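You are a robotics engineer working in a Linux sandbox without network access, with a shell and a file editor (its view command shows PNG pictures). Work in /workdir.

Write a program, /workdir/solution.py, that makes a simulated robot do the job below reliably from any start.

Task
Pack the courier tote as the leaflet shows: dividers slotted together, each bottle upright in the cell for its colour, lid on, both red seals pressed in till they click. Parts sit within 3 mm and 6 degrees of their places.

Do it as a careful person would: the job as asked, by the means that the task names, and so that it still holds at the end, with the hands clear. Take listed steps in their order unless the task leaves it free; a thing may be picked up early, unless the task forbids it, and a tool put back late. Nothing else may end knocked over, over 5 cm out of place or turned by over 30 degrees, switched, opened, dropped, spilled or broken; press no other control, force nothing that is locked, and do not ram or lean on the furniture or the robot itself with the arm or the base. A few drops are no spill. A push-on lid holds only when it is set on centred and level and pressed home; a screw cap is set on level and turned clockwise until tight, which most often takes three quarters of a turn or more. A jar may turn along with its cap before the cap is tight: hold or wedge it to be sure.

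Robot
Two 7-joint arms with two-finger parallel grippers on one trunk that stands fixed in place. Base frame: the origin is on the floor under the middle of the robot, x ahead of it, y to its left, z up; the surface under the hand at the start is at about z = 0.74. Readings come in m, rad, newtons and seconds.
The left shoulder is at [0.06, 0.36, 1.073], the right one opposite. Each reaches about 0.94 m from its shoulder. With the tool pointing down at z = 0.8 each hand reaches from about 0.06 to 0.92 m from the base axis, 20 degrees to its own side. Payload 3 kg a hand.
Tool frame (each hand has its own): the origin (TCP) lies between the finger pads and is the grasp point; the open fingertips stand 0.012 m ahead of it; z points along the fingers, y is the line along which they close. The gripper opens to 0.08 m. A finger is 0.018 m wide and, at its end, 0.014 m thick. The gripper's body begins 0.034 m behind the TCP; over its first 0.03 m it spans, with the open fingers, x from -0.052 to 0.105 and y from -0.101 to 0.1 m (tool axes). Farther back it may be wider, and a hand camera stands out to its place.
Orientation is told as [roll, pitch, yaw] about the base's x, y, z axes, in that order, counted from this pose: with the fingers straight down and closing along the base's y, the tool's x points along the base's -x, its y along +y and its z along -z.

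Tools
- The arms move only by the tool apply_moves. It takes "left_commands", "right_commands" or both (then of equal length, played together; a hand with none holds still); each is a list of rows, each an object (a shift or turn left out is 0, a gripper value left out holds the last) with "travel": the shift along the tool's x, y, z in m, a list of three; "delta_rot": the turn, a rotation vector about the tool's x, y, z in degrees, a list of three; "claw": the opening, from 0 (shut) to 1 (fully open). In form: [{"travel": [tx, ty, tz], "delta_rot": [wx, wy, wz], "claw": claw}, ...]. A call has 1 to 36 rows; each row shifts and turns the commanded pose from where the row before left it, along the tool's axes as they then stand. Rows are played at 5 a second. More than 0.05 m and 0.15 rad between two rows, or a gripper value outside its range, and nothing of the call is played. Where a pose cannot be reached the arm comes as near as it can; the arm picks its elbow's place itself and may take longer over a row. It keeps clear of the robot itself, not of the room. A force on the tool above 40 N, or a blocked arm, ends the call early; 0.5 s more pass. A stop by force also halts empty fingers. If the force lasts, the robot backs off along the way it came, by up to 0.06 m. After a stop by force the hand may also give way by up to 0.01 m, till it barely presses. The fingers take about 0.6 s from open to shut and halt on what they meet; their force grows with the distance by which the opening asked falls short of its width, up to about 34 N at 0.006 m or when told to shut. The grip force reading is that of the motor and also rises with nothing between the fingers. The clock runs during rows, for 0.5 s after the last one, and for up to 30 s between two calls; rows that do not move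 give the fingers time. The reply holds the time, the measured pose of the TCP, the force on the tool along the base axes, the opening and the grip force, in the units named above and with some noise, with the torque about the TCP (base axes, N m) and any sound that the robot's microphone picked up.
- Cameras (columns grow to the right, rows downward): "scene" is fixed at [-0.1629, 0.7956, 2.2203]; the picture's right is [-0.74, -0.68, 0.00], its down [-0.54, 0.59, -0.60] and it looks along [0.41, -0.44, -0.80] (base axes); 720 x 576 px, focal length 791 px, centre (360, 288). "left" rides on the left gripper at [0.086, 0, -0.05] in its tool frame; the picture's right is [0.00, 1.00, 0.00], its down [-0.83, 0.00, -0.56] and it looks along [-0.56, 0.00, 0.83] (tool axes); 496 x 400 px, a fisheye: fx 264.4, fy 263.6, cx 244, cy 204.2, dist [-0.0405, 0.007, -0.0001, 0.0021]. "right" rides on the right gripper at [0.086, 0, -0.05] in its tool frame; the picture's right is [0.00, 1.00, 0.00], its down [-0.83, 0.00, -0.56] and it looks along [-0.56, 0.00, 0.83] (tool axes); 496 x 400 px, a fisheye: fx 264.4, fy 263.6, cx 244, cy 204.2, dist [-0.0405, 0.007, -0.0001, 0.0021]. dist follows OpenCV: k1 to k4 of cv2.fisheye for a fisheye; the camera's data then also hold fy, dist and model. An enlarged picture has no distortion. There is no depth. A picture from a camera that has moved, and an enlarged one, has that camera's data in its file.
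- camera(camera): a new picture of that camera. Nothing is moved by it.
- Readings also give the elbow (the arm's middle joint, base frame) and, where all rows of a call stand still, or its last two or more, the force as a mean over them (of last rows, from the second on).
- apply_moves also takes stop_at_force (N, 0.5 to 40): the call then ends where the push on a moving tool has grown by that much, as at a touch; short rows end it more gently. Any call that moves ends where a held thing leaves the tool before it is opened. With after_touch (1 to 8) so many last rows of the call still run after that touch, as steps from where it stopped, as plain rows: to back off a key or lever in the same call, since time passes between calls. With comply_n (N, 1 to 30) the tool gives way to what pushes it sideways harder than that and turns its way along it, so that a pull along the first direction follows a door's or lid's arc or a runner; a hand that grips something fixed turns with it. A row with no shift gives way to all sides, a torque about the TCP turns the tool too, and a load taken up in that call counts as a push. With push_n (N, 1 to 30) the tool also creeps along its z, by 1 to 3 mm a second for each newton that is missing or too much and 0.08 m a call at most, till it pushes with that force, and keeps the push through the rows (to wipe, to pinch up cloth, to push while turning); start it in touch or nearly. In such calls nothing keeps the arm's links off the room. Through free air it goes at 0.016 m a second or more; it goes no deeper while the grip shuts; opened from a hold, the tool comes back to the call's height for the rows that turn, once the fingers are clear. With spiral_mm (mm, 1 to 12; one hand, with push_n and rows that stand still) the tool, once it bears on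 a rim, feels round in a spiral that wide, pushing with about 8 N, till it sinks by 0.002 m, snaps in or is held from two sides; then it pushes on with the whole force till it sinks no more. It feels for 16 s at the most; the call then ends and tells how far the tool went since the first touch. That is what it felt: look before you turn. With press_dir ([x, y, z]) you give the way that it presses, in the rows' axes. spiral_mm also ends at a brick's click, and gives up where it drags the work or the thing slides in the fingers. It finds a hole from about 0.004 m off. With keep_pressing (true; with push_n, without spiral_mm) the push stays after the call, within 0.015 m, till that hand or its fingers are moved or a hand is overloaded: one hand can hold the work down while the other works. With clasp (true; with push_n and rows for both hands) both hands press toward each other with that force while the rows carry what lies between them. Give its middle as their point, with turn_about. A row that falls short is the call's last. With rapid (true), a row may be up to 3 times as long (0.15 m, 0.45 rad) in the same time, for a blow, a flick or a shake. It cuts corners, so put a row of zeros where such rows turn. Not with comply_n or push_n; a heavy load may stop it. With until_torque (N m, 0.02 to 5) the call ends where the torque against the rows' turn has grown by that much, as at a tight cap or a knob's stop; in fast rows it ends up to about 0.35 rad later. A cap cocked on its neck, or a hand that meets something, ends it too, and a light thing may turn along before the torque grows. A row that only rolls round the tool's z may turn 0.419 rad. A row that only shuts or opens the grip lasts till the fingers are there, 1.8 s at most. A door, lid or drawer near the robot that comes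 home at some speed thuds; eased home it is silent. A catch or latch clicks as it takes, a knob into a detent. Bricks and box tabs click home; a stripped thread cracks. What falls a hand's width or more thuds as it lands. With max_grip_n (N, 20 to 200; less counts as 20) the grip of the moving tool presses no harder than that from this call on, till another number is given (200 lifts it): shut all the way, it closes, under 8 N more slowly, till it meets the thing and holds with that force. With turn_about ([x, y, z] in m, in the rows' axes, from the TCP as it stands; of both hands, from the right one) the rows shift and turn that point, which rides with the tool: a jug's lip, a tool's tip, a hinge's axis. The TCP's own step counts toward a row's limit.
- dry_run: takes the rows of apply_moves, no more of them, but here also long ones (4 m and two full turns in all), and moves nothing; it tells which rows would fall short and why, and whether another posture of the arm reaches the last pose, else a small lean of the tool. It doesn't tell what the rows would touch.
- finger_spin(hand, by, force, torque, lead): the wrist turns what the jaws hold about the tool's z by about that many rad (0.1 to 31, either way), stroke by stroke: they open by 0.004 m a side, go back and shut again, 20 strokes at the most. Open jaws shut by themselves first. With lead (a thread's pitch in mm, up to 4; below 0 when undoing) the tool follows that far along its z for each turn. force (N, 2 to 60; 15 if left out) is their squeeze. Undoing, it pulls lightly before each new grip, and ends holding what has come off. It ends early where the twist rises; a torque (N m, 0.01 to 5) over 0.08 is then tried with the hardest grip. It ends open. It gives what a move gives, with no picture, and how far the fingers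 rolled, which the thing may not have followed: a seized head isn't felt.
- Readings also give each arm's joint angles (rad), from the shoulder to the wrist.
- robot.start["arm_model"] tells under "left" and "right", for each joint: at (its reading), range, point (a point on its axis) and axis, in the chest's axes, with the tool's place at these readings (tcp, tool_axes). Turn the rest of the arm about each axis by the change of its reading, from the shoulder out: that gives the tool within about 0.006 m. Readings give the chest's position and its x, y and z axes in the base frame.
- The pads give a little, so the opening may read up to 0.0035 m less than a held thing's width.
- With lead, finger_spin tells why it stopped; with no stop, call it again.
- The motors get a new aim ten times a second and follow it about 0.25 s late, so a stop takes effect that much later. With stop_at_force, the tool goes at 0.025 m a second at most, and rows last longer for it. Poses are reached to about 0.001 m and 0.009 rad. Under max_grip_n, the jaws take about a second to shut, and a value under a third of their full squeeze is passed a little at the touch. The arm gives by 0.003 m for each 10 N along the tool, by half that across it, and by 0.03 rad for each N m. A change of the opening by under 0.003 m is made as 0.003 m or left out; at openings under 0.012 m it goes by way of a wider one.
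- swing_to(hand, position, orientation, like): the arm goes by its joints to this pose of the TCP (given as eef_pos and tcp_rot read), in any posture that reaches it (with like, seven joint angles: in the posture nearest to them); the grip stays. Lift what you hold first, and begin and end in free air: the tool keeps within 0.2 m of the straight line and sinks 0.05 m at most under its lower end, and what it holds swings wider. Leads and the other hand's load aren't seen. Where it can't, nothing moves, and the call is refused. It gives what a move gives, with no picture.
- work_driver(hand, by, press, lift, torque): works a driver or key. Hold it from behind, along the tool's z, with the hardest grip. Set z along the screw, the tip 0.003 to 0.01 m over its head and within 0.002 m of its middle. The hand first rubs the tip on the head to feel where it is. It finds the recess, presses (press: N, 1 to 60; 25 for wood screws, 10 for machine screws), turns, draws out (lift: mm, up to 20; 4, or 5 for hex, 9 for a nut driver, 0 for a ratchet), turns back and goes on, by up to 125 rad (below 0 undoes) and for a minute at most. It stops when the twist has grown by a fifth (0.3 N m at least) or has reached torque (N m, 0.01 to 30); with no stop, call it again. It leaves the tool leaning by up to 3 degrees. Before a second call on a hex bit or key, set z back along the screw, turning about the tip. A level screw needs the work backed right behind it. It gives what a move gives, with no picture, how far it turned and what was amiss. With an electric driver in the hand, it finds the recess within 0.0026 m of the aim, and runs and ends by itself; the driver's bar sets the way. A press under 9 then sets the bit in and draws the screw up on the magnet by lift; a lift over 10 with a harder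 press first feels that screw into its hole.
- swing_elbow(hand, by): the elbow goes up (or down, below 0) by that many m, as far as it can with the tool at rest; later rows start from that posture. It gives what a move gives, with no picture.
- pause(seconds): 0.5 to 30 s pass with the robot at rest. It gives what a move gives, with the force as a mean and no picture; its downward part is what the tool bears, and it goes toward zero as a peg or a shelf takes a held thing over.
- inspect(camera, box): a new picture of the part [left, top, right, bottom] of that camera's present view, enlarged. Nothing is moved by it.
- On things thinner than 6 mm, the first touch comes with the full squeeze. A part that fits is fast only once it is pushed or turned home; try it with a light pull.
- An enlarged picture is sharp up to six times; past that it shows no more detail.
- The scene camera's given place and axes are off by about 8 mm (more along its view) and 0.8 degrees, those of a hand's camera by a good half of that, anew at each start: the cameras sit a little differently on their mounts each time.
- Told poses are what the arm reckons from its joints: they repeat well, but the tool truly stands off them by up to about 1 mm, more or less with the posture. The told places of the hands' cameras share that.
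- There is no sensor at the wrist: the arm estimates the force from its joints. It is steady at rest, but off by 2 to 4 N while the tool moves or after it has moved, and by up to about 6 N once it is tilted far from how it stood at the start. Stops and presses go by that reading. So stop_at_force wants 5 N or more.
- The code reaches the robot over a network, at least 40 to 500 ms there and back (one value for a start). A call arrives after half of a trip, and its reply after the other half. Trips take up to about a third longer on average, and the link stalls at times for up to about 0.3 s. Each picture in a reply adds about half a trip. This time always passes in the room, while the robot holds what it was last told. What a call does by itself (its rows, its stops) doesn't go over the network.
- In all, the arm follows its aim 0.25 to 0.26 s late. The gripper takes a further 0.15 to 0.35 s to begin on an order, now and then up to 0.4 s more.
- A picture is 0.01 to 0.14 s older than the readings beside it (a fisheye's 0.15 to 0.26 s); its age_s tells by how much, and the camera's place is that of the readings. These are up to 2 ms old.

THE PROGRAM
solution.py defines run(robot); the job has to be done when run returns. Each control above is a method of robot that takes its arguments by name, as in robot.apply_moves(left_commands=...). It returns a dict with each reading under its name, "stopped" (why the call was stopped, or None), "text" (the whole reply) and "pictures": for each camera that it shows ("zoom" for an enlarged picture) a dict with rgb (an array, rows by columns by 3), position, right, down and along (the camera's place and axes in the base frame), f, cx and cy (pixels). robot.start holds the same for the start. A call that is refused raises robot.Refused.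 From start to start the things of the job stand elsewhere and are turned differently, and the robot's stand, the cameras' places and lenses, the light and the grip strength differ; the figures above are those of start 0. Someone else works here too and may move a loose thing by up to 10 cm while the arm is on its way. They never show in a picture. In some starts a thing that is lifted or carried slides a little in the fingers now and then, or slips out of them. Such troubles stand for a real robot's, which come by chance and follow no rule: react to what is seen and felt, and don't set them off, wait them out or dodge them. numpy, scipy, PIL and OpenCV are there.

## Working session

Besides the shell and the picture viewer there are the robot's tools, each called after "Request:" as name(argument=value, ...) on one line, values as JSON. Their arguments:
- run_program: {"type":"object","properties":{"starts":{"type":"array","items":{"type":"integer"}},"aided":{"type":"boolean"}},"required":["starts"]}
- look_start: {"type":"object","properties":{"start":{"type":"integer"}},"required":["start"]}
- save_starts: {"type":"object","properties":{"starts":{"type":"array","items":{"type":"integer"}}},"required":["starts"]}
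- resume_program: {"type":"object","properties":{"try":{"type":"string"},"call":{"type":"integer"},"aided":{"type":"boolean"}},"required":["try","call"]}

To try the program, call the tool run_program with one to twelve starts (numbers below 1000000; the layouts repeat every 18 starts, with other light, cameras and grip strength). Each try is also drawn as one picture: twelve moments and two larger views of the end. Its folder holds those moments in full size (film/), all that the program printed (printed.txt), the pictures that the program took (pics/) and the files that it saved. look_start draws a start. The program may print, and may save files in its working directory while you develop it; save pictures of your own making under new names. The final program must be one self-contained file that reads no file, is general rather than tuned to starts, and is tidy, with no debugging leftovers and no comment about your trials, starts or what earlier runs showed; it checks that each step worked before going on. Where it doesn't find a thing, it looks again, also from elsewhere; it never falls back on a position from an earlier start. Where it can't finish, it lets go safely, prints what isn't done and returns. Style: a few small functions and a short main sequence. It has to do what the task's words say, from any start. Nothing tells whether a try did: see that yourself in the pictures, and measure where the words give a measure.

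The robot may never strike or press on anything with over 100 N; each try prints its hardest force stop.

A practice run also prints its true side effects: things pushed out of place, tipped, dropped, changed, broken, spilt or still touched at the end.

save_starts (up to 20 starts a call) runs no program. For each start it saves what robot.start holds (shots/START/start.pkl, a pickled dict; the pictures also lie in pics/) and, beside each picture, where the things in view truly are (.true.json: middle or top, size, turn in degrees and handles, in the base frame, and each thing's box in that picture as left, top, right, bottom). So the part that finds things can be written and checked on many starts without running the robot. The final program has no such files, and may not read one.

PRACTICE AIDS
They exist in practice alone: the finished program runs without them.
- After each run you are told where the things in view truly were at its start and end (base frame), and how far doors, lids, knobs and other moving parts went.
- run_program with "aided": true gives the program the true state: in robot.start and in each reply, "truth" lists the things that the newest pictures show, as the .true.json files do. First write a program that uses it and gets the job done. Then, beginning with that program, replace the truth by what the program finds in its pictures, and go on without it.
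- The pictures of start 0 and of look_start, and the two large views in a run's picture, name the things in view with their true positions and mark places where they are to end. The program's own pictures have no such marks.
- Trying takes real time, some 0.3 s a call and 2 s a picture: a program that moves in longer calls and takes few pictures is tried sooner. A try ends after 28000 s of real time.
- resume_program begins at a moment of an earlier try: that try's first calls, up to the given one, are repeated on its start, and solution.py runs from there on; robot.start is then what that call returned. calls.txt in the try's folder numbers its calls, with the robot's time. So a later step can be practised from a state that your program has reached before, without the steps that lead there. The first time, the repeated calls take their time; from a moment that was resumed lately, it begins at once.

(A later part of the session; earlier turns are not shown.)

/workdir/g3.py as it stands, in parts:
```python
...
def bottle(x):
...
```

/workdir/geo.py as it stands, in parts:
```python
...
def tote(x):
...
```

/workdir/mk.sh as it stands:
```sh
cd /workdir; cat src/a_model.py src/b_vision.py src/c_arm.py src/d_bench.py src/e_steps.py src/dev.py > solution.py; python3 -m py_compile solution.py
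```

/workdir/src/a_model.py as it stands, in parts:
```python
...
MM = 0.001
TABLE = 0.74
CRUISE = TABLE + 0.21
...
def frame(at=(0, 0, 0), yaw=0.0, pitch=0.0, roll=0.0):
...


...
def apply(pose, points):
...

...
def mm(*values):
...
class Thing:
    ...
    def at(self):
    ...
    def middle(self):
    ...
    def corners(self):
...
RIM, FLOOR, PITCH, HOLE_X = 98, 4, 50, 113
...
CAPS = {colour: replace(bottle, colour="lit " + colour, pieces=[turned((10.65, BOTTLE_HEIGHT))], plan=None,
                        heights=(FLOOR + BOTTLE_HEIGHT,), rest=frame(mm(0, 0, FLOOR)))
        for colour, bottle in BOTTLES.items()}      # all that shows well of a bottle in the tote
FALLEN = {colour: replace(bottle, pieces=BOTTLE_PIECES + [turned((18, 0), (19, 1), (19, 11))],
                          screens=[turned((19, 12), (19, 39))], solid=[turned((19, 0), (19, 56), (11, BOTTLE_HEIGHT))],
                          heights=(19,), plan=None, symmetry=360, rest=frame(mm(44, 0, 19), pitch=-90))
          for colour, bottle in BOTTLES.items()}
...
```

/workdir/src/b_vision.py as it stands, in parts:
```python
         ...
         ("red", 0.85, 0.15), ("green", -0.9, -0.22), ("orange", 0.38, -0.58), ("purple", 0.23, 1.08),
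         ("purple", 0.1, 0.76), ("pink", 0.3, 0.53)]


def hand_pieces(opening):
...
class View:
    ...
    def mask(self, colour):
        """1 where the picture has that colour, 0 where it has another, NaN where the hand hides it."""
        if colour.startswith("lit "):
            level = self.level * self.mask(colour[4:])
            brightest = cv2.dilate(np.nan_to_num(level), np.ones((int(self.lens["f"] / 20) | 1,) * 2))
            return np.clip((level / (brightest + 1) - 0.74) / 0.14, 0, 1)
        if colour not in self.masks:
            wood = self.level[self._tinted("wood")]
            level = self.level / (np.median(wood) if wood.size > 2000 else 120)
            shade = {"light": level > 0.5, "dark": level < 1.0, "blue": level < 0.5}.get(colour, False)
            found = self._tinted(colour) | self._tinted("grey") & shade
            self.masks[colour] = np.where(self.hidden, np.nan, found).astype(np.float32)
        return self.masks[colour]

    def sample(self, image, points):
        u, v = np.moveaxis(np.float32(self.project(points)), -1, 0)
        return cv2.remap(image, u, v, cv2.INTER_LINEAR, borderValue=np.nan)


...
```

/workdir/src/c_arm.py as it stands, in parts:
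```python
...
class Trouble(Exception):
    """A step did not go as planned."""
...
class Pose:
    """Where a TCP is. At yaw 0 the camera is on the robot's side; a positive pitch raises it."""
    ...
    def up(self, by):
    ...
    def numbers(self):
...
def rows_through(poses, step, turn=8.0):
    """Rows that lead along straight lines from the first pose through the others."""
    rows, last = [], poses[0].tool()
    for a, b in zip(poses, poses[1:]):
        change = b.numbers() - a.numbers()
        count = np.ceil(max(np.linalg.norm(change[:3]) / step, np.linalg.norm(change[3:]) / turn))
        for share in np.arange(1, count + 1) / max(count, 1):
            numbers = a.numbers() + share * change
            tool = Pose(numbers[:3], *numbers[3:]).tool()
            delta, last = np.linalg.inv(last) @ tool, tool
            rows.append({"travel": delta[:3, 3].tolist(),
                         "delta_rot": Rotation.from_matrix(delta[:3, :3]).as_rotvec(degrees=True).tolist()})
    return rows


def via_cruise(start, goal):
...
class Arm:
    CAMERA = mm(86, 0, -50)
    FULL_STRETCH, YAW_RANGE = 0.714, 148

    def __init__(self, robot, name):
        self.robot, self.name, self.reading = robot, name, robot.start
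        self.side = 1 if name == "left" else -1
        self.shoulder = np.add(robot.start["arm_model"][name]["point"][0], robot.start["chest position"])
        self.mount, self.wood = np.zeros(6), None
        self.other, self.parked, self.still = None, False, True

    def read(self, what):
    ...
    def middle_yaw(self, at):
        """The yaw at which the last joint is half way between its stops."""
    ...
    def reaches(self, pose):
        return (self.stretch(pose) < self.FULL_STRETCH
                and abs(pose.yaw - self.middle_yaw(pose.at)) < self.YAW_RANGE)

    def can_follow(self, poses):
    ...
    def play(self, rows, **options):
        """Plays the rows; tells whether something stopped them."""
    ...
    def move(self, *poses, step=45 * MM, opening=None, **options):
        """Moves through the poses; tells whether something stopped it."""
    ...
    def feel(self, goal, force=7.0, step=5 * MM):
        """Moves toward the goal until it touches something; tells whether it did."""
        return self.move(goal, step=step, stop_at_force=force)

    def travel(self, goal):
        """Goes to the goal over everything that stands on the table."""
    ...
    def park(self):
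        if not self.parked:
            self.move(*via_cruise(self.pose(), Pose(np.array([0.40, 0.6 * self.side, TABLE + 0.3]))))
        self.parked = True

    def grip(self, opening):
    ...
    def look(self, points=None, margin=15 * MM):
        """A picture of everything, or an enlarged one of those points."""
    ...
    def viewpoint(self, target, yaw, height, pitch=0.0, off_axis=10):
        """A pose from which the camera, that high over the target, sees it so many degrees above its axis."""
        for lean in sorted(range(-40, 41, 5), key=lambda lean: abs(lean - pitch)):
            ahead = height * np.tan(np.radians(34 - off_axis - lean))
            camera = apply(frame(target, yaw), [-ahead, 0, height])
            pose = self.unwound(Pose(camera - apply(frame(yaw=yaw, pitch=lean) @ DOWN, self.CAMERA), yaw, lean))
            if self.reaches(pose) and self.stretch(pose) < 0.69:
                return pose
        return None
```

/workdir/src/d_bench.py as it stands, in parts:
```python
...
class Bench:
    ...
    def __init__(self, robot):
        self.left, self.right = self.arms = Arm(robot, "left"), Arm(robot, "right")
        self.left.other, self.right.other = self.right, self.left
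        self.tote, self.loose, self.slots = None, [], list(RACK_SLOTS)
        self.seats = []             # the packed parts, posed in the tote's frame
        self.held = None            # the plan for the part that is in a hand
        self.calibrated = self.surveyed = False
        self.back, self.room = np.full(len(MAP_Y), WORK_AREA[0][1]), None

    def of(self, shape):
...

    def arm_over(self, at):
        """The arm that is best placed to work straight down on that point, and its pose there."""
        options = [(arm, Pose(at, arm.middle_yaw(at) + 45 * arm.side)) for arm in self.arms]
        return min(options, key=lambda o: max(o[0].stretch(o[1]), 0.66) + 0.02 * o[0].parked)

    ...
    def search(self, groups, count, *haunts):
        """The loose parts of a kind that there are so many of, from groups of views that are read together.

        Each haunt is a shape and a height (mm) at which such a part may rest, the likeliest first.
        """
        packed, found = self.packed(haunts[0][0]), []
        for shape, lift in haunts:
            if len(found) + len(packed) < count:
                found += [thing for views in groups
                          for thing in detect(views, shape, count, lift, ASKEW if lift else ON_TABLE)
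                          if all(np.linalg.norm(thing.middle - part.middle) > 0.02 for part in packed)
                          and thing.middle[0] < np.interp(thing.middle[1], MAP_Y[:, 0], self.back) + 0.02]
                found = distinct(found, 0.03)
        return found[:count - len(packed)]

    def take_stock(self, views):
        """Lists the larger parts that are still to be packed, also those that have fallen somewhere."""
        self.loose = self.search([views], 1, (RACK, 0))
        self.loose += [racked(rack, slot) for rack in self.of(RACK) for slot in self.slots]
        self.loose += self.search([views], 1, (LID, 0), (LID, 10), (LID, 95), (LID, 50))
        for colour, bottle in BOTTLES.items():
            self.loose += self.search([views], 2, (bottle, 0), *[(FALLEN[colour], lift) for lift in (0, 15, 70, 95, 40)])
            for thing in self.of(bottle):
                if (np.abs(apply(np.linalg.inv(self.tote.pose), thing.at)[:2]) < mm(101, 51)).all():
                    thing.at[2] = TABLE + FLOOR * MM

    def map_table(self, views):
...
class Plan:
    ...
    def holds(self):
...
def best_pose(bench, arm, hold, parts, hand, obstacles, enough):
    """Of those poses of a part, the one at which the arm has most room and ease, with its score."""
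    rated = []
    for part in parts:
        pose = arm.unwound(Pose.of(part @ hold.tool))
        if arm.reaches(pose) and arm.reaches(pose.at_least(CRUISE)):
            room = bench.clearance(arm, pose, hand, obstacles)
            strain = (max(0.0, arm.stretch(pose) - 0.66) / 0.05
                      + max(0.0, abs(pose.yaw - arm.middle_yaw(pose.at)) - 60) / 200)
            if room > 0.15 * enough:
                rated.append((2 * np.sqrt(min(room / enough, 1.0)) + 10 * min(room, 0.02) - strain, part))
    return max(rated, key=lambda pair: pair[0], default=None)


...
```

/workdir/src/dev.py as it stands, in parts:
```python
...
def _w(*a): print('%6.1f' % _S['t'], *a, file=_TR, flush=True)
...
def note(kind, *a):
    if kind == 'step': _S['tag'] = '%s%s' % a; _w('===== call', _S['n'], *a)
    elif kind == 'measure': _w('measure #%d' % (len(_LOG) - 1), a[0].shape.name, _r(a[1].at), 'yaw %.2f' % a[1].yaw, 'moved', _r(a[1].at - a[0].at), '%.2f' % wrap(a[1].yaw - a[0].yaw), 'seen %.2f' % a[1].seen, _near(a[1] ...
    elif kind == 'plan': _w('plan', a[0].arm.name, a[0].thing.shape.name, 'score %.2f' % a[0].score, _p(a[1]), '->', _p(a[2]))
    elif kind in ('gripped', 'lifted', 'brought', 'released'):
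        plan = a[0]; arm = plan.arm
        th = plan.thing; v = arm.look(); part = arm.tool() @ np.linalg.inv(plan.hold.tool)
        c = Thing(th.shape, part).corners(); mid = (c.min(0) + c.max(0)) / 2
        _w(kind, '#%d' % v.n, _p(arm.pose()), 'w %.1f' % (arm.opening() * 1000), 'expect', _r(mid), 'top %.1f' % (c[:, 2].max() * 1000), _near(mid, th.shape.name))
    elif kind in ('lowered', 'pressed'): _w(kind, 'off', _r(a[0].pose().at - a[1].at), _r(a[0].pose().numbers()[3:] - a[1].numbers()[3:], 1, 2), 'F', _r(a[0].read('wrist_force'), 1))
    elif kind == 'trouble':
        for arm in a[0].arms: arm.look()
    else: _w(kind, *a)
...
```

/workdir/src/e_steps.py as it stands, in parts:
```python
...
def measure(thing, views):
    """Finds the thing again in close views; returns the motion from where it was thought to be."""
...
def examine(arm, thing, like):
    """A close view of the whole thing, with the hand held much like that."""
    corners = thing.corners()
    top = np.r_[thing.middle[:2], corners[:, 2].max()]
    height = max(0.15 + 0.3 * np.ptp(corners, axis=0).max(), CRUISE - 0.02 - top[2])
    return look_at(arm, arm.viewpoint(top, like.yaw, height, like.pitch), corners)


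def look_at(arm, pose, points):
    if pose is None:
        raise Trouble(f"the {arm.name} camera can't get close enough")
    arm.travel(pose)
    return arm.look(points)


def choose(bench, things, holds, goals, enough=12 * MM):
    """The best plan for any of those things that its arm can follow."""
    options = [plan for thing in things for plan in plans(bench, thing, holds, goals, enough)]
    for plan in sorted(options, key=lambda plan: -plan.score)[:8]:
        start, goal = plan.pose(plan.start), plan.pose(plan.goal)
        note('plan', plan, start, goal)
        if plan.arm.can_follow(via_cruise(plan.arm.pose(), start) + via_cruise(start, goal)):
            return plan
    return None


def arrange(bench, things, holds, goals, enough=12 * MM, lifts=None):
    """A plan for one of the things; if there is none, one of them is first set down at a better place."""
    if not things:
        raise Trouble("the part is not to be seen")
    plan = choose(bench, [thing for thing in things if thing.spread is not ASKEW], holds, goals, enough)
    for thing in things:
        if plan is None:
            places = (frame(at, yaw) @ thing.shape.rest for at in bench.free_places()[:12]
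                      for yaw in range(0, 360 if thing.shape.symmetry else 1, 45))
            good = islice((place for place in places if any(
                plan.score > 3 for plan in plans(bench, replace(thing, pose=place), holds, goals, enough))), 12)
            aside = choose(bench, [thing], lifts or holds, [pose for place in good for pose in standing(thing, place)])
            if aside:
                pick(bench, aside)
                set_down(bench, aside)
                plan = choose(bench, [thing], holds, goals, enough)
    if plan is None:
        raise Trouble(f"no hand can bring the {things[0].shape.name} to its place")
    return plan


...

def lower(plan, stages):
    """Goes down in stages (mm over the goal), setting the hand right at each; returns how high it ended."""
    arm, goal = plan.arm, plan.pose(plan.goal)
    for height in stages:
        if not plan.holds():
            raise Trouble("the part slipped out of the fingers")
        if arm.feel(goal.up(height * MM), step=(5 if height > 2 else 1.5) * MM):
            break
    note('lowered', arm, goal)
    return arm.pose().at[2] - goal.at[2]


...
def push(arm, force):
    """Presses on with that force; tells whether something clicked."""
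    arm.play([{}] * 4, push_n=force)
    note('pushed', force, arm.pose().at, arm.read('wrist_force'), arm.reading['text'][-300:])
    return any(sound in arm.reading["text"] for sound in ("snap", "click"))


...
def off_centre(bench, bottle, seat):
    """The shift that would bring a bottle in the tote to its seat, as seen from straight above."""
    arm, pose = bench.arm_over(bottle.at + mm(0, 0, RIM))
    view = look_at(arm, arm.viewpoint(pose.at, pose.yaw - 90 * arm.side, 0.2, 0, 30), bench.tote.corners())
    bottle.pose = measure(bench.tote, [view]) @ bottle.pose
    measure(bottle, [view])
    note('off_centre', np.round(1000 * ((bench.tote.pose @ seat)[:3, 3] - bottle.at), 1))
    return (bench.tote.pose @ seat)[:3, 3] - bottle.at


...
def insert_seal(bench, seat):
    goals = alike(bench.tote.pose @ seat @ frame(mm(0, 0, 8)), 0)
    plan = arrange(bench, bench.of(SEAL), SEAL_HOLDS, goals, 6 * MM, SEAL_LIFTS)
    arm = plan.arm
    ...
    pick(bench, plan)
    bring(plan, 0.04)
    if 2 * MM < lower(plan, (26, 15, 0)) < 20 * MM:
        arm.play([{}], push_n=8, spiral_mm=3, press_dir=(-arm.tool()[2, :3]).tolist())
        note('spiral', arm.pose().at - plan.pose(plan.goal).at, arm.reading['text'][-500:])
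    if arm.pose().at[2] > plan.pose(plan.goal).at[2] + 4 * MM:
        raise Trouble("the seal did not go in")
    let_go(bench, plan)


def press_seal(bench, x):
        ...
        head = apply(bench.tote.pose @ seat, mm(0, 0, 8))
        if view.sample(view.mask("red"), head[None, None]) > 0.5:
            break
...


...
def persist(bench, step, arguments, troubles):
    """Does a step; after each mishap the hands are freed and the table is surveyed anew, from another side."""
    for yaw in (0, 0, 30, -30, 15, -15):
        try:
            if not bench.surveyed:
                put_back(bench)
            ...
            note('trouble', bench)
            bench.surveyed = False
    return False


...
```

View /workdir/v/a.png

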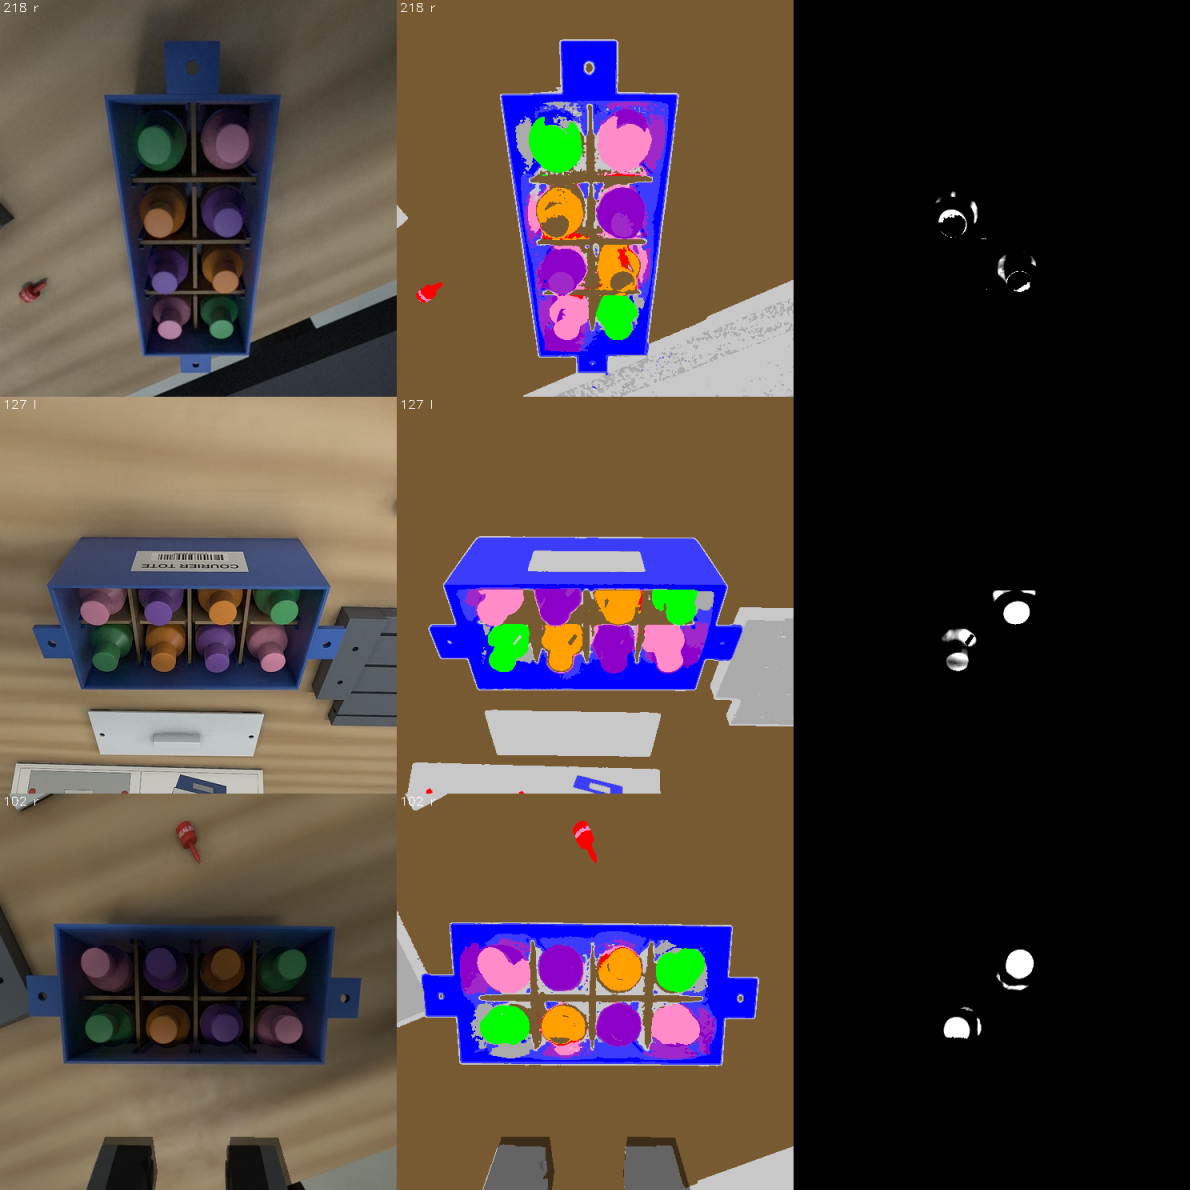

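```bash
cd /workdir && cp -r src /tmp/src_011 && python3 - <<'EOF'
import re
def sub(f,a,b):
    s=open('src/'+f).read(); assert s.count(a)==1,(f,a,s.count(a)); open('src/'+f,'w').write(s.replace(a,b))
# vision
sub('b_vision.py','''("pink", 0.3, 0.53)]
''','''("pink", 0.3, 0.53)]
SHEEN = {"orange": "wood", "red": "pink"}       # what a colour may look like where it mirrors the light
''')
sub('b_vision.py','''            level = self.level * self.mask(colour[4:])
''','''            level = self.level * self.glossy(colour[4:])
''')
sub('b_vision.py','''    def sample(self, image, points):''','''    def glossy(self, colour):
        return np.maximum(self.mask(colour), self.mask(SHEEN.get(colour, colour)))

    def sample(self, image, points):''')
# arm
sub('c_arm.py','''    FULL_STRETCH, YAW_RANGE = 0.714, 148
''','''    STRETCH, YAW_RANGE = (0.22, 0.714), 148
''')
sub('c_arm.py','''        return (self.stretch(pose) < self.FULL_STRETCH
                and abs(pose.yaw - self.middle_yaw(pose.at)) < self.YAW_RANGE)
''','''        return (self.STRETCH[0] < self.stretch(pose) < self.STRETCH[1]
                and abs(pose.yaw - self.middle_yaw(pose.at)) < self.YAW_RANGE)

    def strain(self, pose):
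        """Grows as the pose nears the bounds of what the arm can do."""
        stretch, twist = self.stretch(pose), abs(pose.yaw - self.middle_yaw(pose.at))
        return max(0.0, stretch - 0.66, 0.36 - stretch) / 0.05 + max(0.0, twist - 60) / 200

    def wound_up(self):
        return np.abs(self.read("joint angles")[0:5:2]).max() > 1.6
''')
sub('c_arm.py','''        return self.move(goal, step=step, stop_at_force=force)
''','''        touched = self.move(goal, step=step, stop_at_force=force)
        if "out of reach" in self.reading["text"] and np.linalg.norm(self.pose().at - goal.at) > 2 * MM:
            raise Trouble(f"the {self.name} arm fell short")
        return touched
''')
sub('c_arm.py','''        if not self.parked:
            self.move(*via_cruise(self.pose(), Pose(np.array([0.40, 0.6 * self.side, TABLE + 0.3]))))
        self.parked = True
''','''        """Takes the hand aside, and there gives the arm its first posture back if it has wound up."""
        aside = [0.40, 0.6 * self.side, TABLE + 0.3]
        if not self.parked and not self.move(*via_cruise(self.pose(), Pose(np.array(aside)))) and self.wound_up():
            with suppress(self.robot.Refused):
                self.reading = self.robot.swing_to(hand=self.name, position=aside, orientation=[0, 0, 0],
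                                                   like=self.robot.start[f"{self.name}_joint angles"])
                note('swung', self.name, self.read("joint angles"))
        self.parked = True
''')
sub('c_arm.py','''            if self.reaches(pose) and self.stretch(pose) < 0.69:''','''            if self.reaches(pose) and 0.26 < self.stretch(pose) < 0.69:''')
# bench
sub('d_bench.py','''        self.held = None            # the plan for the part that is in a hand
''','''        self.plan = None            # the plan that was chosen last
        self.held = None            # the plan for the part that is in a hand
        self.failures = []          # the arms and poses at which plans went wrong
''')
sub('d_bench.py','''    def arm_over(self, at):''','''    def note_failure(self):
        plan, self.plan, self.surveyed = self.plan, None, False
        if plan and (plan is not self.held or plan.holds()):
            self.failures.append((plan.arm, plan.pose(plan.goal if plan is self.held else plan.start)))

    def failures_at(self, arm, pose):
        return sum(who is arm and np.linalg.norm((pose.numbers() - where.numbers()) / mm(*[20] * 3, *[2e4] * 3)) < 1
                   for who, where in self.failures)

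    def arm_over(self, at):''')
sub('d_bench.py','''        return sum(who is arm and np.linalg.norm((pose.numbers() - where.numbers()) / mm(*[20] * 3, *[2e4] * 3)) < 1
                   for who, where in self.failures)
''','''        changes = [pose.numbers() - where.numbers() for who, where in self.failures if who is arm]
        return sum(np.linalg.norm(change[:3]) < 0.02 and np.linalg.norm(change[3:]) < 20 for change in changes)
''')
sub('d_bench.py','''if all(np.linalg.norm(thing.middle - part.middle) > 0.02 for part in packed)''','''if all(np.linalg.norm((thing.middle - part.middle)[:2]) > 0.02 for part in packed)''')
sub('d_bench.py','''            self.loose += self.search([views], 2, (bottle, 0), *[(FALLEN[colour], lift) for lift in (0, 15, 70, 95, 40)])
            for thing in self.of(bottle):
                if (np.abs(apply(np.linalg.inv(self.tote.pose), thing.at)[:2]) < mm(101, 51)).all():
                    thing.at[2] = TABLE + FLOOR * MM
''','''            fallen = [(FALLEN[colour], lift) for lift in (0, 15, 70, 95, 40)]
            self.loose += self.search([views], 2, (bottle, 0), fallen[0], (CAPS[colour], 0), *fallen[1:])
            for thing in self.of(bottle) + self.of(CAPS[colour]):
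                inside = (np.abs(apply(np.linalg.inv(self.tote.pose), thing.at)[:2]) < mm(101, 51)).all()
                thing.shape, thing.at[2] = bottle, TABLE + FLOOR * MM * inside
''')
sub('d_bench.py','''            strain = (max(0.0, arm.stretch(pose) - 0.66) / 0.05
                      + max(0.0, abs(pose.yaw - arm.middle_yaw(pose.at)) - 60) / 200)
            if room > 0.15 * enough:
                rated.append((2 * np.sqrt(min(room / enough, 1.0)) + 10 * min(room, 0.02) - strain, part))
''','''            cost = arm.strain(pose) + bench.failures_at(arm, pose) ** 2
            if room > 0.15 * enough:
                rated.append((2 * np.sqrt(min(room / enough, 1.0)) + 10 * min(room, 0.02) - cost, part))
''')
# steps
sub('e_steps.py','''    corners = thing.corners()
    top = np.r_[thing.middle[:2], corners[:, 2].max()]
    height = max(0.15 + 0.3 * np.ptp(corners, axis=0).max(), CRUISE - 0.02 - top[2])
    return look_at(arm, arm.viewpoint(top, like.yaw, height, like.pitch), corners)


def look_at(arm, pose, points):
    if pose is None:
        raise Trouble(f"the {arm.name} camera can't get close enough")
    arm.travel(pose)
    return arm.look(points)
''','''    corners = thing.corners()
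    top = np.r_[thing.middle[:2], corners[:, 2].max()]
    height = max(0.15 + 0.3 * np.ptp(corners, axis=0).max(), CRUISE - 0.02 - top[2])
    pose = arm.viewpoint(top, like.yaw, height, like.pitch)
    if pose is None:
        raise Trouble(f"the {arm.name} camera can't get close enough")
    arm.travel(pose)
    return arm.look(corners)
''')
sub('e_steps.py','''via_cruise(start, goal)):
            return plan
''','''via_cruise(start, goal)):
            bench.plan = plan
            return plan
''')
sub('e_steps.py','''if there is none, one of them''','''if there is no fair one, one of them''')
sub('e_steps.py','''        if plan is None:
            places =''','''        if plan is None or plan.score < 0.5:
            places =''')
sub('e_steps.py','''def lower(plan, stages):''','''def allow_for_slide(plan):
    """Looks at the part in the hand, and corrects the hold if it has slid between the pads."""
    tool = plan.arm.tool()
    part = Thing(plan.thing.shape, tool @ np.linalg.inv(plan.hold.tool), spread=(10 * MM,) * 3 + (0,) * 3)
    slide = measure(part, [plan.arm.look(part.corners(), 8 * MM)])[:3, 3] @ tool[:3, :3] * [1, 0, 1]
    note('slide', np.round(slide * 1000, 1))
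    if np.linalg.norm(slide) > 1.5 * MM:
        plan.hold = replace(plan.hold, tool=plan.hold.tool @ frame(-slide))


def lower(plan, stages):''')
sub('e_steps.py','''    """The shift that would bring a bottle in the tote to its seat, as seen from straight above."""
    arm, pose = bench.arm_over(bottle.at + mm(0, 0, RIM))
    view = look_at(arm, arm.viewpoint(pose.at, pose.yaw - 90 * arm.side, 0.2, 0, 30), bench.tote.corners())
    bottle.pose = measure(bench.tote, [view]) @ bottle.pose
    measure(bottle, [view])
''','''    """The shift that would bring a bottle in the tote to its seat."""
    arm, pose = bench.arm_over(bench.tote.at + mm(0, 0, RIM))
    view = examine(arm, bench.tote, pose)
    cap = Thing(CAPS[bottle.shape.colour], measure(bench.tote, [view]) @ bottle.pose)
    measure(cap, [view])
    bottle.pose = cap.pose
''')
sub('e_steps.py','''    if 2 * MM < lower(plan, (26, 15, 0)) < 20 * MM:
        arm.play([{}], push_n=8, spiral_mm=3, press_dir=(-arm.tool()[2, :3]).tolist())
        note('spiral', arm.pose().at - plan.pose(plan.goal).at, arm.reading['text'][-500:])
    if arm.pose().at[2] > plan.pose(plan.goal).at[2] + 4 * MM:
''','''    allow_for_slide(plan)
    if lower(plan, (26, 15, 0)) > 6 * MM:
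''')
sub('e_steps.py','''view.sample(view.mask("red"), head''','''view.sample(view.glossy("red"), head''')
sub('e_steps.py','''    for yaw in (0, 0, 30, -30, 15, -15):
        try:
            if not''','''    for yaw in (0, 0, 30, -30, 15, -15, 45, 0):
        try:
            for arm in filter(Arm.wound_up, bench.arms):
                arm.park()
            if not''')
sub('e_steps.py','''            bench.surveyed = False
''','''            bench.note_failure()
''')
sub('e_steps.py','''note('pushed', force, arm.pose().at, arm.read('wrist_force'), arm.reading['text'][-300:])''','''note('pushed', force, arm.pose().at, arm.read('wrist_force'))''')
sub('dev.py','''            return r
''','''            for key in r:
                if 'out of reach' in key: _w('  call %d' % _S['n'], 'SHORT', key[:5], str(r[key])[:110], r.get(key.split()[0] + '_joint angles'))
            if name == 'dry_run' and 'would fall short' in r['text']: _w('  dry', r['text'][:150])
            for h in ('left', 'right'):
                if h + '_joint angles' in r: _S[h] = r[h + '_joint angles']
            return r
''')
sub('dev.py','''_w('===== call', _S['n'], *a)''','''_w('===== call', _S['n'], *a); _w('joints', np.round(_S['left'], 1).tolist(), np.round(_S['right'], 1).tolist())''')
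EOF
sh mk.sh; grep -h " plan " runs/01[01]_start*/trace.txt | sed 's/.*score \(\S*\).*/\1/' | sort -n | head -20 | tr '\n' ' '; python3 t23.py | tail -6; cat t13.py
```

```text
0.58 0.88 0.92 1.16 1.36 1.54 1.63 1.86 1.86 2.02 2.14 2.16 2.29 2.37 2.49 2.49 2.53 2.53 2.55 2.58 011_start28 p-0 gr 0.2/1.00 gr 0.6/1.00 or 0.4/1.00 or 0.5/1.00 pu 0.6/1.00 pu 0.3/1.00 pi 0.9/1.00 pi 0.5/1.00
011_start29 p0 gr 0.3/1.00 gr 0.4/1.00 or 0.8/1.00 or 0.8/1.00 pu 0.8/1.00 pu 0.4/1.00 pi 0.3/1.00 pi 0.6/1.00
011_start30 p10 gr 0.6/1.00 gr 0.2/1.00 or 0.2/1.00 or 0.6/1.00 pu 0.5/1.00 pu 0.7/1.00 pi 0.3/1.00 pi 0.3/1.00
011_start34 p0 gr 0.6/1.00 gr 0.7/1.00 or 1.2/1.00 or 0.4/1.00 pu 0.7/1.00 pu 0.6/1.00 pi 0.3/1.00 pi 0.8/1.00
011_start35 p25 gr 0.7/1.00 gr 1.1/1.00 or 1.2/1.00 or 0.1/1.00 pu 1.0/1.00 pu 0.7/1.00 pi 1.0/1.00 pi 0.9/1.00
[-0.14842702  0.11884471  0.99629934] [0.4761642  0.38785954 0.0297619 ] [-1.20886698 -0.78410344  0.65625   ] [1.22772477 0.97149345 1.        ]
from off import *
for run in sys.argv[1:]:
    s=int(run.split('start')[1]); t0=time.time(); b,sv=rebench(run); T=truth(s); o='%s %.0fs n=%d'%(run,time.time()-t0,len(b.loose)); bs=[]
    for t in b.loose:
        if 'divider' in t.shape.name: continue
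        nm={'rack':'long divider','lid':'tote lid'}.get(t.shape.name,t.shape.name)
        at=apply(t.pose,mm(66,0,0)) if t.shape is RACK else t.at
        e=1000*min([np.linalg.norm(at[:2]-k['centre'][:2]) for k in T if k['name']==nm] or [9])
        if 'bottle' in nm: bs.append((e,t.seen))
        else: o+=' | %s %.1f/%.2f'%(t.shape.name,e,t.seen)
    print(o,'| bottles err',np.round(sorted(np.array(bs)[:,0])[-2:],1),'seen',np.array(bs)[:,1].min().round(2),flush=True)
```

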